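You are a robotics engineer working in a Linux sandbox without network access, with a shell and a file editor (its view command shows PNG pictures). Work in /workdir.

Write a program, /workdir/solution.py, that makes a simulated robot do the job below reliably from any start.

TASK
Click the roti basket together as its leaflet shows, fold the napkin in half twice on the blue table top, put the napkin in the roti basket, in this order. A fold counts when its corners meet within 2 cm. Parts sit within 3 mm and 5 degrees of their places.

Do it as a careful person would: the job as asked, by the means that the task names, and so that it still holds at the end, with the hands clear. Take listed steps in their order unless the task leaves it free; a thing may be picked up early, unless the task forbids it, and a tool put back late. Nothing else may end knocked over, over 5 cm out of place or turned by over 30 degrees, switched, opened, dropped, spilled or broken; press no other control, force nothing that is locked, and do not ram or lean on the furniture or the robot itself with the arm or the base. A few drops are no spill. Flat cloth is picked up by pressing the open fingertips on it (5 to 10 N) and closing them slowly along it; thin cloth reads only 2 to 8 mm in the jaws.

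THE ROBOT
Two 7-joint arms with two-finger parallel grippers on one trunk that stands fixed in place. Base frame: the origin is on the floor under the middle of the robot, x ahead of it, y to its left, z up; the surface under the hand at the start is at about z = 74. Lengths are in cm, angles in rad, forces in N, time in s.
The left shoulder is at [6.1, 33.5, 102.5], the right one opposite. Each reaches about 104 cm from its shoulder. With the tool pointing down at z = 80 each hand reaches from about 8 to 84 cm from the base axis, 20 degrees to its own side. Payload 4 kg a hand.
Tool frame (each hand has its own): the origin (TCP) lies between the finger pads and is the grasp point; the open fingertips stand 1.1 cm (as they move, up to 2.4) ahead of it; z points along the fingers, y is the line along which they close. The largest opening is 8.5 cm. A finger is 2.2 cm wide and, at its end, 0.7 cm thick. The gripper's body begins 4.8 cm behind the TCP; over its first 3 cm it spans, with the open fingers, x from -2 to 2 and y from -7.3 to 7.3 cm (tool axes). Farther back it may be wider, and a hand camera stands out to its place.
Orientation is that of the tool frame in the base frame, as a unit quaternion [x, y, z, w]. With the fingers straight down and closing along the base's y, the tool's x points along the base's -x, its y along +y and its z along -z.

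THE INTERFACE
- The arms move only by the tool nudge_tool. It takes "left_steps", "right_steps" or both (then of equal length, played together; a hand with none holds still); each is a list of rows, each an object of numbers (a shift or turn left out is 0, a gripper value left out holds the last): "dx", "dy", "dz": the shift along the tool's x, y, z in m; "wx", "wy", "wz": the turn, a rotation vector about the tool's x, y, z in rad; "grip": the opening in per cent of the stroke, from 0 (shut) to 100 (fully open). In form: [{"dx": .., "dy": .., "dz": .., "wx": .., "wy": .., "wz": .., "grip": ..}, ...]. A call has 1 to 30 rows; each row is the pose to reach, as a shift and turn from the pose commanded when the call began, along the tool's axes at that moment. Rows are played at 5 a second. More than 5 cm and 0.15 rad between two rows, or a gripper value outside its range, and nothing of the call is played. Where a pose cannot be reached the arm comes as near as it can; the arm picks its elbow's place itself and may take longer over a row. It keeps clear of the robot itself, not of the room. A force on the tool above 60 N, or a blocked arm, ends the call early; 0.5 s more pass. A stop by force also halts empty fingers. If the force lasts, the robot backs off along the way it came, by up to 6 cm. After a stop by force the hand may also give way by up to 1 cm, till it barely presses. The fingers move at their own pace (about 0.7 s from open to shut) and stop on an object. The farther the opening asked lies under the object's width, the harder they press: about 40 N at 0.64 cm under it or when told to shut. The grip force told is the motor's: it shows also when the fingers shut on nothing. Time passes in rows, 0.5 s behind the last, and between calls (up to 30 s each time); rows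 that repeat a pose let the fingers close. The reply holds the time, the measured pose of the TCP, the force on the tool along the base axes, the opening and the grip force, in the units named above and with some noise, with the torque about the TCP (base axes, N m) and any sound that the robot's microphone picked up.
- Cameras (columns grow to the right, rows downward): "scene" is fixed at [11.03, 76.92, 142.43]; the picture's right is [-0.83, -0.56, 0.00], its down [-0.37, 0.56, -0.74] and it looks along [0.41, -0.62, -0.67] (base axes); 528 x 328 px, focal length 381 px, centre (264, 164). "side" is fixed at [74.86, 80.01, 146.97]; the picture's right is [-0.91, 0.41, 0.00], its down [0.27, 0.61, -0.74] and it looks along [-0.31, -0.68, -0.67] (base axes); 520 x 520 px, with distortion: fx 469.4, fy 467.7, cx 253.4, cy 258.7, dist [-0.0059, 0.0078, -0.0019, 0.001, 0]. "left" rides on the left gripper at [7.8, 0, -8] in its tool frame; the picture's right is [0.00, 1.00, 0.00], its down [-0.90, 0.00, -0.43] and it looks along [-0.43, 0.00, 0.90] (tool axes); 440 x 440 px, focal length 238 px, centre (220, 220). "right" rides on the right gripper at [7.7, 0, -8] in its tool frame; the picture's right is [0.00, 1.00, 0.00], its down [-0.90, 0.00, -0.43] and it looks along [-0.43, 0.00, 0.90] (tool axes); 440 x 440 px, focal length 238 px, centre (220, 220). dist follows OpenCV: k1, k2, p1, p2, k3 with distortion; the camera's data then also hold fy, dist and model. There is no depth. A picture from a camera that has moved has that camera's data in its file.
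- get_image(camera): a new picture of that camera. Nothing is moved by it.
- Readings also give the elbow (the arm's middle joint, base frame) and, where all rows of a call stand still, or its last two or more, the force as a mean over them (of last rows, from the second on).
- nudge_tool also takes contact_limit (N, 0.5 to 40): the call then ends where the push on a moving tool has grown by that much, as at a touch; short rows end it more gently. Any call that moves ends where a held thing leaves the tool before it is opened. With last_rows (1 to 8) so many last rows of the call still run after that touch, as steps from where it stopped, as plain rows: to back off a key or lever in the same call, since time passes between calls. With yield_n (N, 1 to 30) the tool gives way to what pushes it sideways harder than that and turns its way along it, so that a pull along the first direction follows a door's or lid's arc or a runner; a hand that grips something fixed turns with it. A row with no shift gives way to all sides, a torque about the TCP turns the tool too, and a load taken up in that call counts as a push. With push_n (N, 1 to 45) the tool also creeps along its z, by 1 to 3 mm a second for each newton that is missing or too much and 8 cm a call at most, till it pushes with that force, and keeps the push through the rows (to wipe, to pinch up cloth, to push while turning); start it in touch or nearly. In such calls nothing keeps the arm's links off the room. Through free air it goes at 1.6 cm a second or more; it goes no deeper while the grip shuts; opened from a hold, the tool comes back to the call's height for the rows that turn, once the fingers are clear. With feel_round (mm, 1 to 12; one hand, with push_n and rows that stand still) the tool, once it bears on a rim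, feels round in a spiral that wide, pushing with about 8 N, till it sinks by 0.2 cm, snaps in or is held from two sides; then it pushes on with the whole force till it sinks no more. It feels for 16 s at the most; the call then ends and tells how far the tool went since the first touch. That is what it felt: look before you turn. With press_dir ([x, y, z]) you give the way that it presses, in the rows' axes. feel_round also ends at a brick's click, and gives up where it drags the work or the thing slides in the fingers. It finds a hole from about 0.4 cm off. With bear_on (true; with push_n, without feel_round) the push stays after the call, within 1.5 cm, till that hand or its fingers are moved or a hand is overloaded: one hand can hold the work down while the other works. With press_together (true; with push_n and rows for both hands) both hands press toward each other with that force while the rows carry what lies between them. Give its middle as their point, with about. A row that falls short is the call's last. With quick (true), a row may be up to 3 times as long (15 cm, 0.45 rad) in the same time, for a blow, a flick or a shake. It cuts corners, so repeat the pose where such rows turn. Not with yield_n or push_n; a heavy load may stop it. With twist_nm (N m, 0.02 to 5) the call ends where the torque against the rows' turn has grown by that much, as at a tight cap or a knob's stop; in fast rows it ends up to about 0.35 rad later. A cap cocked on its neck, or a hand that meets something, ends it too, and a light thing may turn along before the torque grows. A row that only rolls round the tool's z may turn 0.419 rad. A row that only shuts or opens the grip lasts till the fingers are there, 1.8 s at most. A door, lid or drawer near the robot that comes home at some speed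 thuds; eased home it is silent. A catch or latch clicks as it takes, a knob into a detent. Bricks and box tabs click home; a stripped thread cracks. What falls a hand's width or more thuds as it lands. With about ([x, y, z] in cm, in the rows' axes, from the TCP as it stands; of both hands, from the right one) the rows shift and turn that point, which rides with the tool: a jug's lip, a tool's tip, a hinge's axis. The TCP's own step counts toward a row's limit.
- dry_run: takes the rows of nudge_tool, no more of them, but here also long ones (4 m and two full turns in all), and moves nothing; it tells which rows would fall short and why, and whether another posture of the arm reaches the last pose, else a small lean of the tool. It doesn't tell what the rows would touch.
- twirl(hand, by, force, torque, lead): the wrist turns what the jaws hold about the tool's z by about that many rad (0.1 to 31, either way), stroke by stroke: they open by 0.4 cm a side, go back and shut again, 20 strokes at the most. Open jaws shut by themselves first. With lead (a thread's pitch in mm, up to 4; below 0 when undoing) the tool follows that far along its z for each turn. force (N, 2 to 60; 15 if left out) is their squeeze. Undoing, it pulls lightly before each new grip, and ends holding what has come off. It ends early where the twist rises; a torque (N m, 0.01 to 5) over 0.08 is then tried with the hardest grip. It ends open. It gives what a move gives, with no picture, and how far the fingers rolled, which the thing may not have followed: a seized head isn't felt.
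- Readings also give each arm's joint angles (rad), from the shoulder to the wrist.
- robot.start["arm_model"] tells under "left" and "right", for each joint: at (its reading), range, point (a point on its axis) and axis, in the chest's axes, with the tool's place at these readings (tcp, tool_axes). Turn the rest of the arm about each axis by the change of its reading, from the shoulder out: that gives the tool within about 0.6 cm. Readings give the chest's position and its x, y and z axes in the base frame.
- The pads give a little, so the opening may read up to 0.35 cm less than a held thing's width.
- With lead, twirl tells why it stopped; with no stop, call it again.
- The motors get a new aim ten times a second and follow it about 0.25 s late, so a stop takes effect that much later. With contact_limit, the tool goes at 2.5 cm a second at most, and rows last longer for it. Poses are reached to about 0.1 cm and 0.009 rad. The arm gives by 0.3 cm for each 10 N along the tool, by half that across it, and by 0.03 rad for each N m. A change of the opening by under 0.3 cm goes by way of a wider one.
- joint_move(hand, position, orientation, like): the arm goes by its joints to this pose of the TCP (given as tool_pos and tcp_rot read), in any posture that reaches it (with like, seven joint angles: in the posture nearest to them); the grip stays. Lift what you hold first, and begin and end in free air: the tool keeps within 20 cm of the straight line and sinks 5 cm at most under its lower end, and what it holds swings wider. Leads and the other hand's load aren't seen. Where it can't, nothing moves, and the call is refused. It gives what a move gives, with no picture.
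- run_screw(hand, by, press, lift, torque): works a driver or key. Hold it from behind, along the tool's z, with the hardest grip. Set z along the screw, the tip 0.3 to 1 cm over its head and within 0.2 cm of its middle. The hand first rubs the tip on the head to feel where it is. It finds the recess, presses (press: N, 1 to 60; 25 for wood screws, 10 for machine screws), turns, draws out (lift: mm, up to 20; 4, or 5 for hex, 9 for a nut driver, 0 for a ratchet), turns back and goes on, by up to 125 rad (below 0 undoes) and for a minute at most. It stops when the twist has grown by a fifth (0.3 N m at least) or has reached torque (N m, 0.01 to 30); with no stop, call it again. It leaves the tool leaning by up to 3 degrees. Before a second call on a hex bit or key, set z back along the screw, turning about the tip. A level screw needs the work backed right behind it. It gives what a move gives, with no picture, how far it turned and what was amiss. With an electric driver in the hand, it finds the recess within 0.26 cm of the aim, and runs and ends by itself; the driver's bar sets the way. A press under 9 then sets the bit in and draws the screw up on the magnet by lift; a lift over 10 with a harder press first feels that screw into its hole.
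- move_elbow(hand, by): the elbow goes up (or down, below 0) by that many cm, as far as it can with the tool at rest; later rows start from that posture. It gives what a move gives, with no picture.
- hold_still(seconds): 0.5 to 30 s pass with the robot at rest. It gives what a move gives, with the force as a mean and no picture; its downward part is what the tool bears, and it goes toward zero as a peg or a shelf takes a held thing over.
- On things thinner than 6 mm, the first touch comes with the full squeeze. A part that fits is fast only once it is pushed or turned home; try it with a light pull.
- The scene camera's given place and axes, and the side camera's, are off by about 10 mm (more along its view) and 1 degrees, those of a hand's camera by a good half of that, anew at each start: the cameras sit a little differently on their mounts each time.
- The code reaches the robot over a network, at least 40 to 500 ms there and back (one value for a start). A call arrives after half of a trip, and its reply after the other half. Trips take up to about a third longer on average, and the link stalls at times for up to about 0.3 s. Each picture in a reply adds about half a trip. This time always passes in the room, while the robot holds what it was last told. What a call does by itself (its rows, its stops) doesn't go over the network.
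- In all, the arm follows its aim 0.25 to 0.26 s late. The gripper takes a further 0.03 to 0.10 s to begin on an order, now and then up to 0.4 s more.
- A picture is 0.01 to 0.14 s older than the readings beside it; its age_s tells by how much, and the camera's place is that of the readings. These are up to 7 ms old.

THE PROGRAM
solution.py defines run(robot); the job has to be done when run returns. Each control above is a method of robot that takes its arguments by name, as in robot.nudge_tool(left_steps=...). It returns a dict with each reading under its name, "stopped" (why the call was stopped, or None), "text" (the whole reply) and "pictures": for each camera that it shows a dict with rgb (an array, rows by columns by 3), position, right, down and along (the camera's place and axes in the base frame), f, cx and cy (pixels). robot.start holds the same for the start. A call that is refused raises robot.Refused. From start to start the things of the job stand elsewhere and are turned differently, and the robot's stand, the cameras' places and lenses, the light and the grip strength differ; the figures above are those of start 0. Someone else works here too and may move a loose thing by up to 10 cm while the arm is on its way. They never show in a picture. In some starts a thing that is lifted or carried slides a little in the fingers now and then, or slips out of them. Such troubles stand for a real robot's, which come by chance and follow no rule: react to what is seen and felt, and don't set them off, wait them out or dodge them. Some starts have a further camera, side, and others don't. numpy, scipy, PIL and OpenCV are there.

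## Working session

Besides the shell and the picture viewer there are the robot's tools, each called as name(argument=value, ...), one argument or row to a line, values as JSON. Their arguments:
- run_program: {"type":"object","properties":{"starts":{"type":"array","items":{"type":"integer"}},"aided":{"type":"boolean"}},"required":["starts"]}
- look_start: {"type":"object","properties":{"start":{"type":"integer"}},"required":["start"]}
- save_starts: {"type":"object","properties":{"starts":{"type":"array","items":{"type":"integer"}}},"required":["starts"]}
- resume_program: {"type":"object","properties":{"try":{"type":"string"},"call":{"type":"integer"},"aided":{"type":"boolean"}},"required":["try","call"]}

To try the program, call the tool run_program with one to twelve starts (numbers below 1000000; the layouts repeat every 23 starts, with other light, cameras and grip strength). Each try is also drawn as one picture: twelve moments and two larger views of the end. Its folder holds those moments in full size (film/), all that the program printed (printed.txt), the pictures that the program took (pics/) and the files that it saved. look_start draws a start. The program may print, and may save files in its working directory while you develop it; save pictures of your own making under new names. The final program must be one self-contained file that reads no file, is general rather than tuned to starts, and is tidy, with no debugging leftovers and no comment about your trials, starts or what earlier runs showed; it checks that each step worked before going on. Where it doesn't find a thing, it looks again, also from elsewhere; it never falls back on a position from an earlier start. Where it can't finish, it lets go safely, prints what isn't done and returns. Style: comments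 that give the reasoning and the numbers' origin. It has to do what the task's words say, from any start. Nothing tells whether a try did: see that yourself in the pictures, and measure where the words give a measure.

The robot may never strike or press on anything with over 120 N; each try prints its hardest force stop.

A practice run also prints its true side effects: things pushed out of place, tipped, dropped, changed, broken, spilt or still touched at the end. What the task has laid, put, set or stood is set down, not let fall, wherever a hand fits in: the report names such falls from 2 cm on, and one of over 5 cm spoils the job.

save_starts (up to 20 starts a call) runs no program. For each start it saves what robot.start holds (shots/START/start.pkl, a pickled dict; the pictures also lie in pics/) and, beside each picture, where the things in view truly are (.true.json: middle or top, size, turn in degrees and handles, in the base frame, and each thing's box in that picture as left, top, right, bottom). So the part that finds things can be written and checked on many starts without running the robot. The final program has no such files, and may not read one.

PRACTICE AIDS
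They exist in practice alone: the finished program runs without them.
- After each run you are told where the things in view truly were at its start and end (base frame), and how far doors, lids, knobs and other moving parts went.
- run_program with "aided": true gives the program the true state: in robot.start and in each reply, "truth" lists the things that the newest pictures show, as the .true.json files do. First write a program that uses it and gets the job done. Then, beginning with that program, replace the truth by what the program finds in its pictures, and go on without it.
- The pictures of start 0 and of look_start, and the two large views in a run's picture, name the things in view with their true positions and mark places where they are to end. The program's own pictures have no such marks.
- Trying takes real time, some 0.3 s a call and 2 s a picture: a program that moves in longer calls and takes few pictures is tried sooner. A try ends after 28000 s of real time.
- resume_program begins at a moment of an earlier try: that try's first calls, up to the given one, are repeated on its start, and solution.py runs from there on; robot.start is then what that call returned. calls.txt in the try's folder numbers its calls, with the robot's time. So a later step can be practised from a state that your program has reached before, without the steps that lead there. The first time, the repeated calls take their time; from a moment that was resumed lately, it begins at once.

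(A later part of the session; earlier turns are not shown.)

```bash
cd /workdir && cat p2_vision.py
```

```text
# ------------------------------------------------------------------ pictures

def small_pose(numbers):
    """A shift in cm and a rotation vector in degrees."""
    axes = Rotation.from_rotvec(np.radians(numbers[3:])).as_matrix()
    return Pose(numbers[:3], axes)


def ramp(value, low, high):
    return np.clip((value - low) / (high - low), 0, 1)


def read(image, pixels):
    """The image's values at a table of pixels; 0 outside of it."""
    table = np.clip(pixels, -9, 9999).astype(np.float32).reshape(-1, *pixels.shape[-2:])
    if not table.size:
        return np.zeros(pixels.shape[:-1])
    values = cv2.remap(image, table[..., 0], table[..., 1], cv2.INTER_LINEAR)
    return values.reshape(pixels.shape[:-1] + image.shape[2:])


def lattice(middle, half, cell):
    """Points of a level square about `middle`; rows run along x."""
    steps = np.arange(-round(half / cell), round(half / cell) + 1) * cell
    return middle + np.stack(np.broadcast_arrays(steps[:, None], steps, 0.0), -1)


def peak_offset(before, peak, after):
    return 0.5 * (before - after) / np.minimum(before - 2 * peak + after, -1e-9)


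def largest_patch(mask):
    _, labels, stats, _ = cv2.connectedComponentsWithStats(mask.astype(np.uint8))
    if len(stats) < 2:
        return mask
    return labels == 1 + stats[1:, cv2.CC_STAT_AREA].argmax()


def colours(rgb):
    """Maps from 0 to 1 of the colours of the job's things. Ratios of channels
    do not change with the light's strength. Once the table top is balanced to
    a fixed blue, (R-G)/(R+G) is 0.53 on the basket and 0.2 at most elsewhere;
    (B-R)/(B+R) is 0.24 on the table, -0.11 on cream parts, -0.33 on wood."""
    rgb = cv2.GaussianBlur(rgb, (0, 0), 0.6) + 2
    table = rgb[(rgb[..., 2] > 1.3 * rgb[..., 0]) & (rgb[..., 1] > 50)]
    if len(table) > 0.03 * rgb[..., 0].size:
        rgb *= [0.755, 1, 1.235] / np.median(table / table[:, 1:2], axis=0)
    r, g, b = cv2.split(rgb)
    blue = ramp((b - r) / (b + r), 0.03, 0.15) * ramp(g, 25, 40)
    red = ramp((r - g) / (r + g), 0.27, 0.43)
    tan = ramp((r - b) / (r + b), 0.18, 0.28) * (1 - red)
    pale = ramp(1 - blue - red - tan, 0, 1) * ramp(g, 60, 95)
    # Warm light turns a cream part nearly tan, and its shaded side is dim.
    cream = (1 - blue - red) * (1 - 0.7 * ramp((r - b) / (r + b), 0.24, 0.32)) * ramp(g, 30, 50)
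    relief = np.tanh(8 * (g / cv2.GaussianBlur(g, (0, 0), 6) - 1))
    # In red light the napkin's checks vanish, and a trim or handle on it shows
    # brighter than its own shade. A grid's bars are too thin to count as rods.
    rod = ramp(r / cv2.GaussianBlur(r, (0, 0), 6), 1.0, 1.1) * (1 - blue - red)
    rod = cv2.GaussianBlur(cv2.erode(rod, cv2.getStructuringElement(cv2.MORPH_ELLIPSE, (5, 5))), (0, 0), 1.5)
    return dict(blue=blue, red=red, tan=tan, cream=cream, pale=pale, relief=relief, rod=rod)


def fingers(opening):
    """Corners of the palm, the pads and the linkages in the tool's frame."""
    gap, tip = opening / 2, tip_ahead(opening)
    # Back from the tip, inner side, outer side, half width; from pictures.
    pad = [(0, gap, gap + 0.7, 1.1), (3.7, gap, gap + 1.1, 1.2)]
    linkage = [(3.7, gap + 0.3, gap + 1.2, 1.3), (4.9, gap + 0.4, gap + 3.2, 1.5),
               (8.6, 0.9, 6.6, 1.6)]
    palm = block((-2, 2), (-3, 3), (-7, -5.3))
    return [palm] + [np.array([(x, sign * y, tip - back) for back, *sides, half in body
                               for x in (-half, half) for y in sides])
                     for sign in (1, -1) for body in (pad, linkage)]


class View:
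    """A hand camera's picture. `mount` sets the camera's told place right."""

    def __init__(self, picture, mount, tool, opening):
        self.rgb = picture["rgb"].astype(np.float32)
        self.focal = picture["f"]
        # The told centre counts from the picture's corner, OpenCV from the
        # middle of the first pixel.
        self.centre = np.array([picture["cx"], picture["cy"]]) - 0.5
        axes = np.column_stack([picture[k] for k in ("right", "down", "along")])
        self.told = Pose(picture["position"], Rotation.from_matrix(axes).as_matrix())
        self.camera = self.told @ mount
        self.tool = tool
        self.clear = np.ones(self.rgb.shape[:2], np.float32)
        self.hide(fingers(opening), tool)
        self.colour = {name: seen * self.clear
                       for name, seen in colours(self.rgb).items()}

    def project(self, points):
        local = self.camera.local(points)
        depth = np.maximum(local[..., 2:], 1e-3)
        return local[..., :2] / depth * self.focal + self.centre

    def cast(self, pixels, z):
        """Where the rays through the pixels meet the level z."""
        slope = (pixels - self.centre) / self.focal
        rays = np.insert(slope, 2, 1.0, axis=-1) @ self.camera.R.T
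        return self.camera.p + rays * ((z - self.camera.p[2]) / rays[..., 2:])

    def sample(self, image, points):
        return read(image, self.project(points))

    def hull(self, points):
        """The corners, in order, of a convex body's picture: their numbers and
        pixels. A body that reaches behind the camera has none."""
        if self.camera.local(points)[:, 2].min() < 1:
            return np.zeros(0, int), np.zeros((0, 2))
        pixels = self.project(points)
        order = cv2.convexHull(pixels.astype(np.float32), returnPoints=False)[:, 0]
        return order, pixels[order]

    def hide(self, bodies, pose):
        """Marks the picture of a thing as no use for what lies behind it."""
        for body in bodies:
            corners = self.hull(pose.point(body))[1].round().astype(np.int32)
            if len(corners):
                cv2.fillConvexPoly(self.clear, corners, 0)
                cv2.polylines(self.clear, [corners], True, 0, 3)


# -------------------------------------------------------------------- shapes

class Shape:
    """How a thing looks, in its own frame; sizes are measured in pictures.

    rest: height of the origin when the thing stands on the table.
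    size: half its length, half its width, and its top over the origin.
    sure: the least score and support (see search and fit) of a true sight.
    marks: (colour, weight, points on one level), to find it by.
    bodies: corners of its convex pieces, to measure it by. They have `colour`.
    backdrop: further pieces, whose own edges are no use.
    yaws: the turns that it may have."""

    def __init__(self, name, rest, size, sure, marks, bodies=(), colour=None,
                 backdrop=(), yaws=range(0, 180, 3)):
        self.name, self.rest, self.sure, self.marks = name, rest, sure, marks
        self.yaws = yaws
        self.half, self.top = size[:2], size[2]
        self.bodies, self.colour, self.backdrop = bodies, colour, backdrop
        self.box = block((-size[0], size[0]), (-size[1], size[1]), (-rest, self.top))


def spread(xs, ys, z=0.0):
    return np.array([(x, y, z) for x in xs for y in ys], float)


def frame(half_x, half_y, z, step=0.7):
    """Points round a rectangle."""
    points = []
    for way in (0, 90, 180, 270):
        depth, half = (half_y, half_x) if way % 180 else (half_x, half_y)
        count = round(2 * half / step)
        for along in half * ((2 * np.arange(count) + 1) / count - 1):
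            points.append(depth * heading(way) + along * heading(way + 90) + z * UP)
    return np.array(points)


def block(xs, ys, zs, bevel=0.0):
    """Corners of a box between these bounds, its edges bevelled."""
    corners = np.array(list(itertools.product(xs, ys, zs)), float)
    inward = bevel * np.sign(corners.mean(0) - corners)
    return np.vstack([corners + inward * way for way in 1 - np.eye(3)]) if bevel else corners


def ring(middle, radius, axes=np.eye(3)):
    return Pose(middle, axes).point([radius * heading(a) for a in range(0, 360, 15)])


def post(x, y, radius, zs):
    return np.vstack([ring([x, y, z], radius) for z in zs])


def basket_shape():
    """Origin under the floor's middle, x to a wall with sockets."""
    sockets = spread((-10.9, 10.9), (-3.2, 3.2), 4.5)
    rings = np.vstack([sockets + 0.5 * heading(a) for a in range(0, 360, 60)])
    marks = [("red", 1.3, spread((-10.1, 10.1), np.arange(-10, 10.1, 0.5), 4.5)),
             ("red", 0.3, rings), ("red", -0.3, rings[:, [1, 0, 2]]),
             ("red", -0.6, frame(10.9, 10.9, 4.5)), ("red", -0.6, frame(10.9, 10.9, 0))]
    bodies = [post(x, y, 0.8, (2.8, 4.5)) for x, y, _ in sockets]
    bodies += [post(x, y, 0.3, (0, 4.48)) for x, y, _ in spread((-10.1, 10.1), (-10.1, 10.1))]
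    # The walls come in pieces, as some of them may be behind the camera.
    pieces = [(flat(0, 0, way, 0), (y - 2.2, y + 2.2))
              for way in range(0, 360, 90) for y in range(-8, 9, 4)]
    bodies += [side.point(block((10, 10.31), ys, (0, 4.5), 0.09)) for side, ys in pieces]
    floor = [side.point(block((9.3, 10.2), ys, (0, 0.1))) for side, ys in pieces]
    return Shape("basket", 0.0, (11.7, 10.4, 4.5), (0.55, 0.4), marks, bodies, "red", floor)


def grid_shape():
    """Origin on the plate's top, x along it. It has 15 by 7 holes, a fin on
    top, and a rail under each outer row of holes."""
    along, across = np.arange(-7, 8) * 1.262, np.arange(-3, 4) * 1.274
    holes = spread(along, across[1:-1])
    holes = holes[(abs(holes[:, 0]) > 3) | (holes[:, 1] != 0)]
    crossings = spread(along[1:] - 0.63, across[1:] - 0.64)
    marks = [("relief", 0.35, crossings), ("relief", -0.35, holes),
             ("pale", 0.3, frame(9.5, 4.5, 0)), ("pale", -0.3, frame(10.4, 5.4, 0))]
    xs, ys = (np.r_[-end, np.add.outer(middles, (-0.33, 0.33)).ravel(), end]
              for end, middles in ((9.77, along), (4.78, across)))
    bodies = [block(bar, ys[[0, -1]], (0, 0)) for bar in xs.reshape(-1, 2)]
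    bodies += [block(xs[[0, -1]], bar, (0, 0)) for bar in ys.reshape(-1, 2)]
    bodies.append(block((-2.2, 2.2), (-0.2, 0.2), (0, 0.9)))
    rails = [block((-9.5, 9.5), (y - 0.3, y + 0.3), (-0.8, 0)) for y in (-3.85, 3.85)]
    return Shape("grid", 0.8, (9.8, 4.8, 0.9), (0.6, 0.2), marks, bodies, "pale", rails)


def trim_shape():
    """Origin on the top, x along it. It is a channel, open below."""
    along, across = np.arange(-8.2, 8.3, 0.2), (-0.3, 0, 0.3)
    top, beside = spread(along, across, -0.3), spread(along, (-1.5, 1.5), -0.3)
    marks = [("pale", 0.6, top), ("tan", -0.5, top), ("blue", 0.4, beside),
             ("red", 0.4, beside), ("pale", -0.3, beside),
             ("pale", -0.2, spread((-9.2, -8.9, 8.9, 9.2), across, -0.3))]
    bodies = [block((-8.5, 8.5), (-0.6, 0.6), (-0.6, 0.02), 0.08)]
    bodies += [block((-8.5, 8.5), (0.2 * lip, 0.59 * lip), (-1.3, -0.3)) for lip in (-1, 1)]
    return Shape("trim", 1.3, (8.5, 0.6, 0), (0.75, 0.7), marks, bodies, "cream")


def handle_shape():
    """Origin on the bar's axis, x along it; it rests in its holder. Each leg
    ends in a collar and a peg."""
    centre = np.array([1.8, 0, -1.42])
    bend = [turn([0, 1, 0], a) for a in range(90, 181, 15)]
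    rings = [ring([0, 0, 0], 0.51, bend[0]), ring([3.22, 0, -3.4], 0.51)]
    rings[1:1] = [ring(centre - 1.42 * axes[:, 0], 0.51, axes) for axes in bend]
    half = [np.vstack(pair) for pair in zip(rings, rings[1:])]
    half += [post(3.22, 0, 0.7, (-3.34, -3.57)),
             np.vstack([post(3.22, 0, 0.42, (-3.5, -4.68)), ring([3.22, 0, -4.97], 0.1)])]
    bodies = half + [body * [-1, 1, 1] for body in half]
    return Shape("handle", 5.25, (3.9, 0.7, 0.5), (0, 0.4), [], bodies, "cream")


def fallen_trim_shape():
    """A trim on whatever it has fallen on."""
    along = np.arange(-8.1, 8.2, 0.3)
    marks = [("rod", 1, spread(along, [0], -0.15)),
             ("rod", -0.3, spread(along, (-1.2, 1.2), -0.15))]
    return Shape("trim", 1.3, (8.5, 0.6, 0), (0.78, 0), marks)


def lying_handle_shape():
    """A handle on its side. Origin between the straight pieces of its legs,
    x along them."""
    bend = [(-0.73, 1.8, 0) + 1.42 * heading(a) for a in range(95, 180, 15)]
    half = np.vstack([spread([-2.15], np.arange(0.2, 1.9, 0.4)), bend,
                      spread(np.arange(-0.65, 2.4, 0.4), [3.22])])
    marks = [("rod", 1, np.vstack([half, half * [1, -1, 1]])),
             ("rod", -0.5, spread((-1, 0, 1, 2), np.arange(-2, 2.1, 0.5)))]
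    return Shape("handle", 0.65, (2.8, 3.9, 0.7), (0.56, 0), marks, yaws=range(0, 360, 6))


def holder_shape():
    """The wooden block that the handles stand in; origin on its top, x along
    their bars."""
    marks = [("tan", 0.75, spread(np.arange(-3.8, 3.9, 0.4), (-5.6, -1.5, 0, 1.5, 5.6))),
             ("blue", 0.35, frame(5.2, 6.9, 0)), ("tan", -0.75, frame(5.2, 6.9, 0)),
             ("blue", -0.35, frame(3.9, 5.6, 0))]
    return Shape("holder", 0.8, (4.3, 6.0, 0), (0.7, 0), marks)


def napkin_shape():
    inside = spread(*[np.arange(-13.5, 14, 0.75)] * 2)
    marks = [("tan", 0.7, inside), ("pale", 0.3, inside), ("blue", -0.6, frame(14, 14, 0)),
             ("blue", 0.6, frame(16, 16, 0)), ("tan", -0.6, frame(16, 16, 0))]
    return Shape("napkin", 0.1, (15.2, 15.2, 0), (0.5, 0), marks)


def leaflet_shape():
    """The board that faces the robot and leans back by 36 degrees; origin in
    the middle of its foot, x along the foot, and the board toward -y. In front
    of it is the table or the napkin."""
    along = np.arange(-20.5, 21, 0.5)
    foot, front = spread(along, [-0.5], 0.7), spread(along, (0.7, 1.4, 2.1))
    marks = [("pale", 0.5, foot), ("tan", -0.7, foot),
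             ("blue", 0.4, front), ("tan", 0.7, front), ("pale", -0.1, front)]
    for z in (1, 4):
        board = spread(along, [-0.73 * z], z)
        marks += [("blue", -0.3, board), ("tan", -0.3, board),
                  ("pale", -0.15, spread((-22.5, -21.7, 21.7, 22.5), [-0.73 * z], z))]
    return Shape("leaflet", 0.0, (21, 0, 26.5), (0.5, 0), marks, yaws=range(63, 120, 3))


BASKET, GRID, TRIM, HANDLE = basket_shape(), grid_shape(), trim_shape(), handle_shape()
HOLDER, NAPKIN, LEAFLET = holder_shape(), napkin_shape(), leaflet_shape()
LYING = lying_handle_shape()
# A grid lands fin up, a trim mostly upright, a handle on its side.
FALLEN = {GRID: GRID, TRIM: fallen_trim_shape(), HANDLE: LYING}


# ------------------------------------------------------------------- finding

def search(view, shape, middle, half, count=1, floor=TABLE):
    """The level poses within `half` of `middle` where the shape's marks fit
    best, each with its score, which is about 1 for a clear sight."""
    cell = 0.2 if max(shape.half) < 11 else 0.3
    size = int(max(np.hypot(*points.T[:2]).max() for *_, points in shape.marks) / cell) + 2
    half = round(half / cell) * cell
    maps = [view.sample(view.colour[colour], lattice(
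        at_height(middle, floor + shape.rest + points[0, 2]), half + size * cell, cell))
        for colour, _, points in shape.marks]
    best, yaws = -9.0, 0.0
    for yaw in shape.yaws:
        score = 0
        for seen, (_, weight, points) in zip(maps, shape.marks):
            cells = np.round((points @ turn(UP, yaw).T)[:, :2] / cell).astype(int)
            kernel = np.zeros((2 * size + 1,) * 2, np.float32)
            np.add.at(kernel, tuple(cells.T + size), weight / len(points))
            score = score + cv2.matchTemplate(seen, kernel, cv2.TM_CCORR)
        best, yaws = np.maximum(score, best), np.where(score > best, yaw, yaws)
    places, found = lattice(middle, half, cell), []
    for _ in range(count):
        at = np.unravel_index(best.argmax(), best.shape)
        pose = flat(*places[at][:2], yaws[at], floor + shape.rest)
        found.append((best[at], pose))
        taken = np.multiply(shape.half, (1.6, 1)) + 1.5
        best[(abs(pose.local(places)[..., :2]) < taken).all(-1)] = -9
    return found


def settle(views, shape, pose):
    """Shifts and tilts a level pose till the shape's marks fit best in all the
    views, by keeping the best of many random changes. Returns score and pose."""
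    def axes(numbers):
        return Rotation.from_euler("xyz", numbers[..., 3:], degrees=True).as_matrix()

    def scores(numbers):
        total = 0
        for colour, weight, points in shape.marks:
            places = numbers[:, None, :3] + points @ axes(numbers).transpose(0, 2, 1)
            seen = [view.sample(view.colour[colour], places) for view in views]
            total = total + weight * np.mean(seen, (0, 2))
        return total

    chance = np.random.default_rng(0)
    best = np.array([[*pose.p, 0, 0, pose.yaw]])
    reach = np.array([1, 1, 1, 12 * (shape.half[1] > 1), 6, 4])   # a rod's roll doesn't show
    for shrink in np.linspace(1, 0.3, 24):
        changes = reach * chance.normal(size=(150, 6)) * chance.choice([0, 0.1, 0.3, 1], (150, 6))
        # A grid also fits fairly when it is one row of holes off.
        jumps = spread(*[(-1.27, 0, 1.27)] * 2) @ axes(best[0]).T
        tries = np.vstack([best, chance.choice(best, 150) + shrink * changes,
                           best[0] + np.pad(jumps, ((0, 0), (0, 3)))])
        tries = tries[tries[:, 2] > TABLE + shape.rest - 0.3]
        best = tries[np.argsort(-scores(tries))[:12]]
    return scores(best)[0], Rough(best[0, :3], axes(best[0]))


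def silhouette(view, shape, pose):
    """Points on the thing's outline, one in three pixels: in its own frame, in
    the picture, and the picture's direction out of the thing at each."""
    solid, sides = np.zeros_like(view.clear), [np.zeros((0, 10))]
    for number, body in enumerate([*shape.bodies, *shape.backdrop]):
        order, corners = view.hull(pose.point(body))
        if len(order):
            cv2.fillConvexPoly(solid, np.round(16 * corners).astype(np.int32), 1, shift=4)
        if number < len(shape.bodies):
            start = np.hstack([body[order], corners])
            sides.append(np.hstack([start, np.roll(start, -1, 0) - start]))
    sides = np.vstack(sides)
    lengths = np.linalg.norm(sides[:, 8:], axis=1)
    ends = np.cumsum(lengths)
    way = np.arange(1.5, lengths.sum(), 3)
    side = np.searchsorted(ends, way)
    points = sides[side, :3] + sides[side, 5:8] * (1 - (ends[side] - way) / lengths[side])[:, None]
    pixels = view.project(pose.point(points))
    out = sides[side, :7:-1] * [1, -1] / lengths[side, None]
    keep = (read(solid, pixels + 2 * out) < 0.3) & (read(view.clear, pixels) > 0.99)
    view.ids = (side[keep], (1 - (ends[side] - way) / lengths[side])[keep], sides)  #DEV
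    return points[keep], pixels[keep], out[keep]


def find_edges(view, colour, pixels, out, reach):
    """How far out from each pixel the colour ends, and how clearly. The colour
    tells which step in the picture is the edge; the step's steepest place,
    which blur does not shift, tells where it is."""
    offsets = np.arange(-reach - 2.5, reach + 2.6, 0.5)
    lines = pixels[:, None] + offsets[:, None] * out[:, None]
    rgb, own = read(view.rgb, lines), read(view.colour[colour], lines)
    slope = np.linalg.norm(rgb[:, 2:] - rgb[:, :-2], axis=-1)
    before, here, after = slope[:, 3:-5], slope[:, 4:-4], slope[:, 5:-3]
    clearly = (own[:, :-10] - own[:, 10:]) * read(view.clear, lines)[:, 10:]
    clearly *= ramp(here, 4, 16) * (here >= before) * (here >= after)
    offsets = offsets[5:-5]
    column = (clearly * np.sqrt(here) * (1 - 0.4 * (offsets / reach) ** 2)).argmax(1)
    at = np.arange(len(pixels)), column
    fine = np.clip(peak_offset(before[at], here[at], after[at]), -1, 1)
    return offsets[column] + 0.5 * fine, ramp(clearly[at], 0.2, 0.7)


def fit(view, shape, pose, freedom, axes=None, reaches=(8, 4, 2)):
    """Moves the pose till the shape's outline lies on the picture's edges.
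    `freedom` is how far it may be off along and about `axes`, or its own.
    Returns it with its support: the share of the outline that met an edge."""
    pivot = Pose(pose.p, pose.R if axes is None else axes)
    inner = pivot.inverse() @ pose

    def moved(numbers):
        return pivot @ small_pose(numbers[:6] * freedom) @ inner

    def gaps(numbers):
        # Blur and light swell or shrink the whole outline by about 0.25 pixels.
        return np.sum(view.project(moved(numbers).point(points)) * out, 1) + 0.25 * numbers[6] - goal

    def misses(numbers):
        # Stray edges count little. All edges together weigh as much as 40
        # good to 0.3 pixels, since neighbours share their errors.
        soft = np.arcsinh(gaps(numbers) / (0.2 * reach)) * 0.2 * reach
        return np.r_[soft / 0.3 * np.sqrt(40 * weight / (weight.sum() + 20)), numbers]

    numbers = np.zeros(7)
    for reach in reaches:
        points, pixels, out = silhouette(view, shape, moved(numbers))
        if len(points) < 10:
            return pose, 0.0
        offset, weight = find_edges(view, shape.colour, pixels, out, reach)
        goal = np.sum(pixels * out, 1) + offset
        numbers = least_squares(misses, numbers, max_nfev=12).x
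    # The few points on a thin thing's ends count as much as its long sides.
    met = weight * (abs(gaps(numbers)) < 1.2)
    quarter = np.round(np.arctan2(*out.T) / (np.pi / 2)) % 4
    view.last = (pixels, out, offset, weight, gaps(numbers), points)  #DEV
    return moved(numbers), np.mean([met[quarter == q].mean() for q in set(quarter)])


def table_bounds(views):
    """The blue top's near edge (x) and right end (y)."""
    points = lattice(np.array([65, 0, TABLE]), 90, 0.5)
    blue = np.max([view.sample(view.colour["blue"], points) for view in views], 0)
    top = points[largest_patch(blue > 0.7)]
    if len(top) < 2000:
        raise Trouble("the blue table top is not in sight")
    return np.percentile(top[:, :2], 0.2, axis=0)


# --------------------------------------------------------------- calibration

def match_checks(views, pairs, middle, slack):
    """Pixels that show the same spot of the napkin in two views, as rows of
    (view, view, pixel, pixel); sought within `slack` mm of each other."""
    cell, half = 0.1, 14
    points = lattice(middle, 15, cell)
    maps, usable = [], []
    for view in views:
        checks = np.log(view.sample(view.rgb, points)[..., 2] + 10)
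        maps.append(cv2.GaussianBlur(checks, (0, 0), 1) - cv2.GaussianBlur(checks, (0, 0), 6))
        cloth = view.sample(view.colour["tan"] + view.colour["pale"], points) > 0.5
        usable.append(cv2.erode(cloth.astype(np.uint8), np.ones((2 * half + 13,) * 2),
                                borderValue=0))
    rim = half + slack
    spots = np.arange(rim, len(points) - rim, 20)
    rows = []
    for (i, j), a, b in itertools.product(pairs, spots, spots):
        if not (usable[i][a, b] and usable[j][a, b]):
            continue
        likeness = cv2.matchTemplate(
            maps[j][a - rim:a + rim + 1, b - rim:b + rim + 1],
            maps[i][a - half:a + half + 1, b - half:b + half + 1], cv2.TM_CCOEFF_NORMED)
        u, w = np.unravel_index(likeness.argmax(), likeness.shape)
        if likeness[u, w] > 0.8 and 0 < min(u, w) and max(u, w) < 2 * slack:
            shift = np.array([u - slack + peak_offset(*likeness[u - 1:u + 2, w]),
                              w - slack + peak_offset(*likeness[u, w - 1:w + 2]), 0])
            rows.append((i, j, *views[i].project(points[a, b]),
                         *views[j].project(points[a, b] + cell * shift)))
    return np.array(rows).reshape(-1, 6)


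def fit_mount(views, middle):
    """The camera's error on its mount, as the one that makes all views of the
    flat, checked napkin agree; None if they don't. The checks repeat every
    3 cm, so views from like sides come first, and several depths are tried."""
    def misses(numbers):
        ends = np.zeros((2, len(rows), 3))
        for k, view in enumerate(views):
            view.camera = view.told @ small_pose(numbers)
            for end in (0, 1):
                own = rows[:, end] == k
                ends[end, own] = view.cast(rows[own, 2 + 2 * end:4 + 2 * end], middle[2])
        return np.r_[(ends[0] - ends[1])[:, :2].ravel(), 0.03 * numbers]

    pairs = list(itertools.combinations(range(len(views)), 2))
    alike = [(i, j) for i, j in pairs if views[i].told.R[:, 0] @ views[j].told.R[:, 0] > 0.3]
    for depth in (0, -1.2, 1.2):
        numbers, rows = np.array([0, 0, depth, 0, 0, 0.0]), np.zeros((0, 6))
        for some, slack in ((alike, 14), (pairs, 12), (pairs, 6), (pairs, 3)):
            misses(numbers)
            rows = match_checks(views, some, middle, slack)
            numbers = least_squares(misses, numbers, loss="cauchy",
                                    f_scale=0.3 if slack > 10 else 0.03).x
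        if np.sum(abs(misses(numbers)) < 0.04) > max(1.3 * len(rows), 700):
            return small_pose(numbers)
    return None
```

```bash
cd /workdir && cat p3_scene.py
```

```text
# --------------------------------------------------------------------- scene

# How far a thing that stands on the table may be off its presumed pose.
STANDING = np.array([1, 1, 0.05, 0.12, 0.12, 5])
CROSS = [(0, 0), (-1, 0), (1, 0), (0, -1), (0, 1)]

# Places to look from: hand, x from the table's near edge, y from the robot's
# middle, height, and the tool's heading and lean. A lean of 25 degrees points
# the camera straight down.
LOOKOUTS = [("right", 9, -28, 112, 0, 32), ("left", 9, 22, 112, 0, 32),
            ("right", -2, -36, 108, 0, 24), ("left", -2, 36, 108, 0, 24),
            ("right", 24, -38, 102, -10, 35), ("left", 18, 40, 102, 10, 32),
            ("right", 18, -12, 104, 10, 32), ("right", 10, -46, 102, -20, 28)]


def aligned(pose, like):
    """Basket and parts look the same after half a turn."""
    return pose @ flat(0, 0, 180, 0) if pose.R[:, 0] @ like.R[:, 0] < 0 else pose


def distance(a, b):
    return np.linalg.norm((a.p - b.p)[:2])


def overlap(shape, pose, other_shape, other_pose, margin=0.0):
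    """The area that two things share on the table, the first one widened."""
    def outline(shape, pose, margin):
        corners = shape.box[[0, 2, 6, 4]]
        return pose.point(corners + margin * np.sign(corners))[:, :2].astype(np.float32)

    return cv2.intersectConvexConvex(outline(shape, pose, margin),
                                     outline(other_shape, other_pose, 0))[0]


def gripper(opening):
    """Points on the fingers, and on the camera and the box opposite it."""
    backs, gap = np.arange(0, 11.0), opening / 2
    widths = np.interp(backs, (0, 3.7, 4.9, 8.6), (gap + 0.7, gap + 1.2, gap + 3.2, 6.6))
    sides = [spread((-1.2, 1.2), (-y, y), TIP - back) for back, y in zip(backs, widths)]
    housing = [spread((-5.9, 0, 5, 10.1), (-4.5, 0, 4.5), -back) for back in (7.5, 13)]
    return np.vstack(sides + housing)


class Scene:
    """Where the things are, as last seen."""

    def __init__(self, arms):
        self.arms = arms
        self.mount = dict.fromkeys(HANDS, small_pose(np.zeros(6)))
        self.near_edge = self.right_end = None
        self.loose = {shape: [] for shape in
                      (BASKET, GRID, TRIM, HANDLE, LYING, HOLDER, NAPKIN, LEAFLET)}
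        self.seated = []    # (shape, pose in the basket's frame)

    @property
    def basket(self):
        return self.loose[BASKET][0]

    def look(self, hand):
        picture = self.arms.robot.get_image(camera=hand)["pictures"][hand]
        return View(picture, self.mount[hand], self.arms.pose(hand), self.arms.opening(hand))

    def park(self, hand):
        """Clear of the other hand's work and of the room's wall, which is just
        past the table's right end. The wrist stays well ahead: with the upper
        arm upright, the shoulder can flip over."""
        rest = Pose([42, 54, 105], down(30))
        if hand == "right":
            rest = Pose([28, max(self.right_end + 17, -52), 107], down(0, -25))
        if np.linalg.norm(self.arms.pose(hand).p - rest.p) > 2:
            self.arms.travel(hand, rest, grip=STROKE)

    def clear_way_for(self, hand):
        self.park(HANDS[1 - HANDS.index(hand)])

    def look_down(self, hand, point, height):
        """A view from straight above the point, which shows well over the fingers;
        or from farther ahead or back, if the arm needs that."""
        x, y = point[0], max(point[1], self.right_end + 14)
        options = []
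        for ahead in (0, 5, -5, 10, -10, 15):
            axes = down(0, 8 - np.degrees(np.arctan2(ahead, height)))
            options.append(Pose([x + ahead, y, TABLE + height] - axes @ CAMERA, axes))
        goal = min(options, key=lambda pose: max(0.8, self.arms.strain(hand, pose)))
        self.clear_way_for(hand)
        self.arms.travel(hand, goal, STROKE)
        return self.look(hand)

    def sightings(self, view, shape, middle, half, share=1.0):
        """Poses of loose things of this shape in the view, with their scores.
        `share` of such a thing has to show."""
        found, least = [], share * shape.sure[0]
        for score, pose in search(view, shape, middle, half, count=3) if shape.marks else ():
            support = 0.0
            if score >= least and shape.bodies:
                pose, support = fit(view, shape, pose, STANDING)
            if score >= least and support >= shape.sure[1] and self.on_table(view, shape, pose):
                found.append((score + support, pose))
        return found

    def on_table(self, view, shape, pose):
        """What is in the basket or printed on the leaflet is no loose thing."""
        x, y, _ = pose.p
        front = 30 if shape is LEAFLET else 0   # the leaflet stands behind the work
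        if not (front < x - self.near_edge < 68 and 0 < y - self.right_end < 125):
            return False
        sight = pose.p + np.outer(np.linspace(0, 1, 40), view.camera.p - pose.p)
        skip = [s for s in self.loose if s is shape or s not in (BASKET, LEAFLET)]
        return self.clearance(sight, skip) > 0

    def survey(self, wanted):
        """Looks from one place after another till it has found as many things
        of each shape as `wanted` says."""
        found = {shape: [] for shape in wanted}
        for number, (hand, x, y, z, side, lean) in enumerate(LOOKOUTS):
            self.clear_way_for(hand)
            # Nearer than 44 cm the upper arm would lean back and could swing
            # into the wall; the hand then stays ahead and looks back.
            ahead = max(0, 44 - self.near_edge - x)
            place = [self.near_edge + x + ahead, max(y, self.right_end + 16), z]
            self.arms.travel(hand, Pose(place, down(side, lean - 1.2 * ahead)), STROKE)
            view = self.look(hand)
            middle = view.cast(view.centre - (0, 50), TABLE)
            for shape, count in wanted.items():
                found[shape] += self.sightings(view, shape, middle, 38)
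                poses = []
                for _, pose in sorted(found[shape], key=lambda f: -f[0]):
                    if all(overlap(shape, pose, shape, other, 0.5) < 3 for other in poses):
                        poses.append(pose)
                found[shape] = [f for f in found[shape] if f[1] in poses]
                like = (self.loose[shape] + poses)[:1]
                if poses:
                    self.loose[shape] = [aligned(pose, *like) for pose in poses[:count]]
            # A leaflet that the first looks miss is far from the work.
            missing = [shape.name for shape, count in wanted.items()
                       if len(found[shape]) < count and (shape is not LEAFLET or number < 1)]
            if not missing:
                return
        raise Trouble("not found: " + ", ".join(missing))

    def fallen_in(self, views, shape, middle, half, share=1.0):
        """Poses, the likeliest first, of a part that lies on the table, in the
        basket or on its rim, and that is none of those known."""
        known = [pose.p for other, pose in self.things() if other.name == shape.name]
        elsewhere = [other for other in self.loose if other is not LEAFLET]

        def is_new(pose):
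            pixel = views[0].project(pose.p)
            gaps = [np.linalg.norm(views[0].cast(pixel, p[2]) - p) for p in known]
            return min([*gaps, self.clearance(pose.p[None], elsewhere)]) > 1.3

        def unknown(found):
            return sorted((f for f in found if is_new(f[1])), key=lambda f: -f[0])

        level = unknown([found for floor in (0, 1.5, 3) for found in
                         search(views[0], shape, middle, half, 3, TABLE + floor)])
        poses = []
        for score, pose in unknown([settle(views, shape, pose) for _, pose in level[:6]]):
            if score > share * shape.sure[0] and all(distance(pose, p) > 4 for p in poses):
                poses.append(pose)
        return poses

    def find_fallen(self, shape, places):
        """Looks for a part over these places and then over the rest of the table.
        One view tells where it may be; three from near by tell how it lies."""
        rest = spread(self.near_edge + np.array([12, 32]), np.arange(self.right_end + 18, 60, 24))
        visited = []
        for place in [*places, *sorted(rest, key=lambda p: np.linalg.norm(p - places[0]))]:
            if any(np.linalg.norm((place - other)[:2]) < 8 for other in visited):
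                continue
            visited.append(place)
            hand = "left" if place[1] > 0 else "right"
            view = self.look_down(hand, place, 27)
            for guess in self.fallen_in([view], shape, place, 18, 0.7)[:2]:
                views = [self.look_down(hand, guess.p + 7 * heading(way), 24)
                         for way in (90, 180, 270)]
                for pose in self.fallen_in(views, shape, guess.p, 5):
                    return pose
        return None

    def first_look(self):
        """Finds the table and the napkin, calibrates both hand cameras on the
        napkin, and then finds all other things."""
        for hand, y in zip(HANDS, (28, -28)):
            self.arms.unwind(hand, Pose([40, y, 112], down(0, 25)))
        self.near_edge, self.right_end = table_bounds([self.look(hand) for hand in HANDS])
        self.survey({NAPKIN: 1})
        for hand in HANDS:
            self.calibrate(hand)
        self.survey({LEAFLET: 1, BASKET: 1, NAPKIN: 1, HOLDER: 1, GRID: 2, TRIM: 2})
        self.loose[HANDLE] = self.slots()

    def slots(self):
        """Where the handles stand in their holder."""
        return [self.loose[HOLDER][0] @ flat(0, y, 0, HANDLE.rest - HOLDER.rest)
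                for y in (-3.5, 3.5)]

    def forget(self, pose):
        for poses in self.loose.values():
            poses[:] = [other for other in poses if other is not pose]

    def calibrate(self, hand):
        arms, own = self.arms, 1 if hand == "left" else -1
        self.clear_way_for(hand)
        for shift in (0, -4):
            middle, views = self.loose[NAPKIN][0].p, []
            for side, lean, away in ((0, 15, 36), (-90, 25, 24), (-40, 0, 22),
                                     (20, -10, 22), (90, 0, 24)):
                axes = down(own * side, lean)
                back = axes @ (CAMERA + away * SIGHT)
                options = [Pose(middle - back + (shift - 3, own * y, 0), axes)
                           for y in range(4, 17, 3)]
                goal = min(options, key=lambda pose: max(arms.strain(hand, pose), 0.8))
                (arms.go if views else arms.travel)(hand, goal, grip=STROKE)
                views.append(self.look(hand))
            mount = fit_mount(views, middle)
            if mount:
                self.mount[hand] = mount
                return
            self.survey({NAPKIN: 1})
        raise Trouble(f"the {hand} hand's camera could not be calibrated")

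    def confirm(self, view, shape, expected):
        """Checks a thing that has just been measured; what is left to correct is
        the error of one short move of the arm."""
        pose, support = fit(view, shape, expected, [0.05, 0.05, 0.02, 0.05, 0.05, 0.25], reaches=(4, 2))
        if support < 0.6 * shape.sure[1]:
            raise Mishap(f"a {shape.name} is not where it was")
        return pose

    def refine(self, view, shape, expected, *sighted):
        """Measures a loose thing where it is expected, and notes its pose. From
        near by, a few mm put its edges out of a fit's reach; so there are five."""
        starts = [flat(*pose.p[:2], pose.yaw, TABLE + shape.rest) @ flat(x, y, 0, 0)
                  for pose in (*sighted, expected) for x, y in 0.45 * np.array(CROSS)]
        pose, support = max((fit(view, shape, start, STANDING) for start in starts),
                            key=lambda f: f[1])
        # A grid that is one row of holes off fits half, and so does a trim
        # that is shifted along itself.
        if support < (0.55 if shape in (GRID, TRIM) else shape.sure[1]):
            raise Mishap(f"a {shape.name} is not where it was")
        self.loose[shape] = [pose] + [p for p in self.loose[shape] if p is not expected]
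        return pose

    def locate(self, view, shape, expected):
        """The same for a thing that somebody may have moved by up to 10 cm."""
        others = [pose for pose in self.loose[shape] if pose is not expected]
        found = self.sightings(view, shape, expected.p, 11, 0.6 if shape is BASKET else 1)
        found = [(score, pose) for score, pose in found
                 if all(distance(pose, other) > 3 for other in others)]
        found.sort(key=lambda f: -f[0])
        return self.refine(view, shape, expected, *(aligned(p, expected) for _, p in found[:1]))

    def hide_seated(self, view):
        """Seated trims and handles cover edges of the basket."""
        for shape, seat in self.seated:
            if shape is not GRID:
                view.hide(shape.bodies, self.basket @ seat)
        return view

    def things(self):
        for shape, poses in self.loose.items():
            yield from ((shape, pose) for pose in poses)
        yield from ((shape, self.basket @ seat) for shape, seat in self.seated)

    def clearance(self, points, skip=()):
        """The least gap from the points to the room's wall and to the things,
        but for the shapes and poses in `skip`. The basket counts as solid."""
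        gap = points[:, 1].min() - self.right_end
        for shape, pose in self.things():
            if shape is NAPKIN or shape in skip or pose in skip:
                continue
            x, y, z = pose.local(points).T
            across = 0.81 * y + 0.59 * z if shape is LEAFLET else abs(y) - shape.half[1]
            gap = min(gap, np.max([abs(x) - shape.half[0], across, z - shape.top], 0).min())
        return gap

    def room(self, tool, points, skip):
        """The clearance of points on a tool, which may be inside the basket."""
        if abs(self.basket.local(tool.point([0, 0, TIP]))[:2]).max() > 9.6:
            return self.clearance(tool.point(points), skip)
        x, y, z = self.basket.local(tool.point(points)).T
        inside = np.maximum(9.8 - np.maximum(abs(x), abs(y)), z - BASKET.top).min()
        return min(inside, self.clearance(tool.point(points), (*skip, BASKET, GRID)))
```

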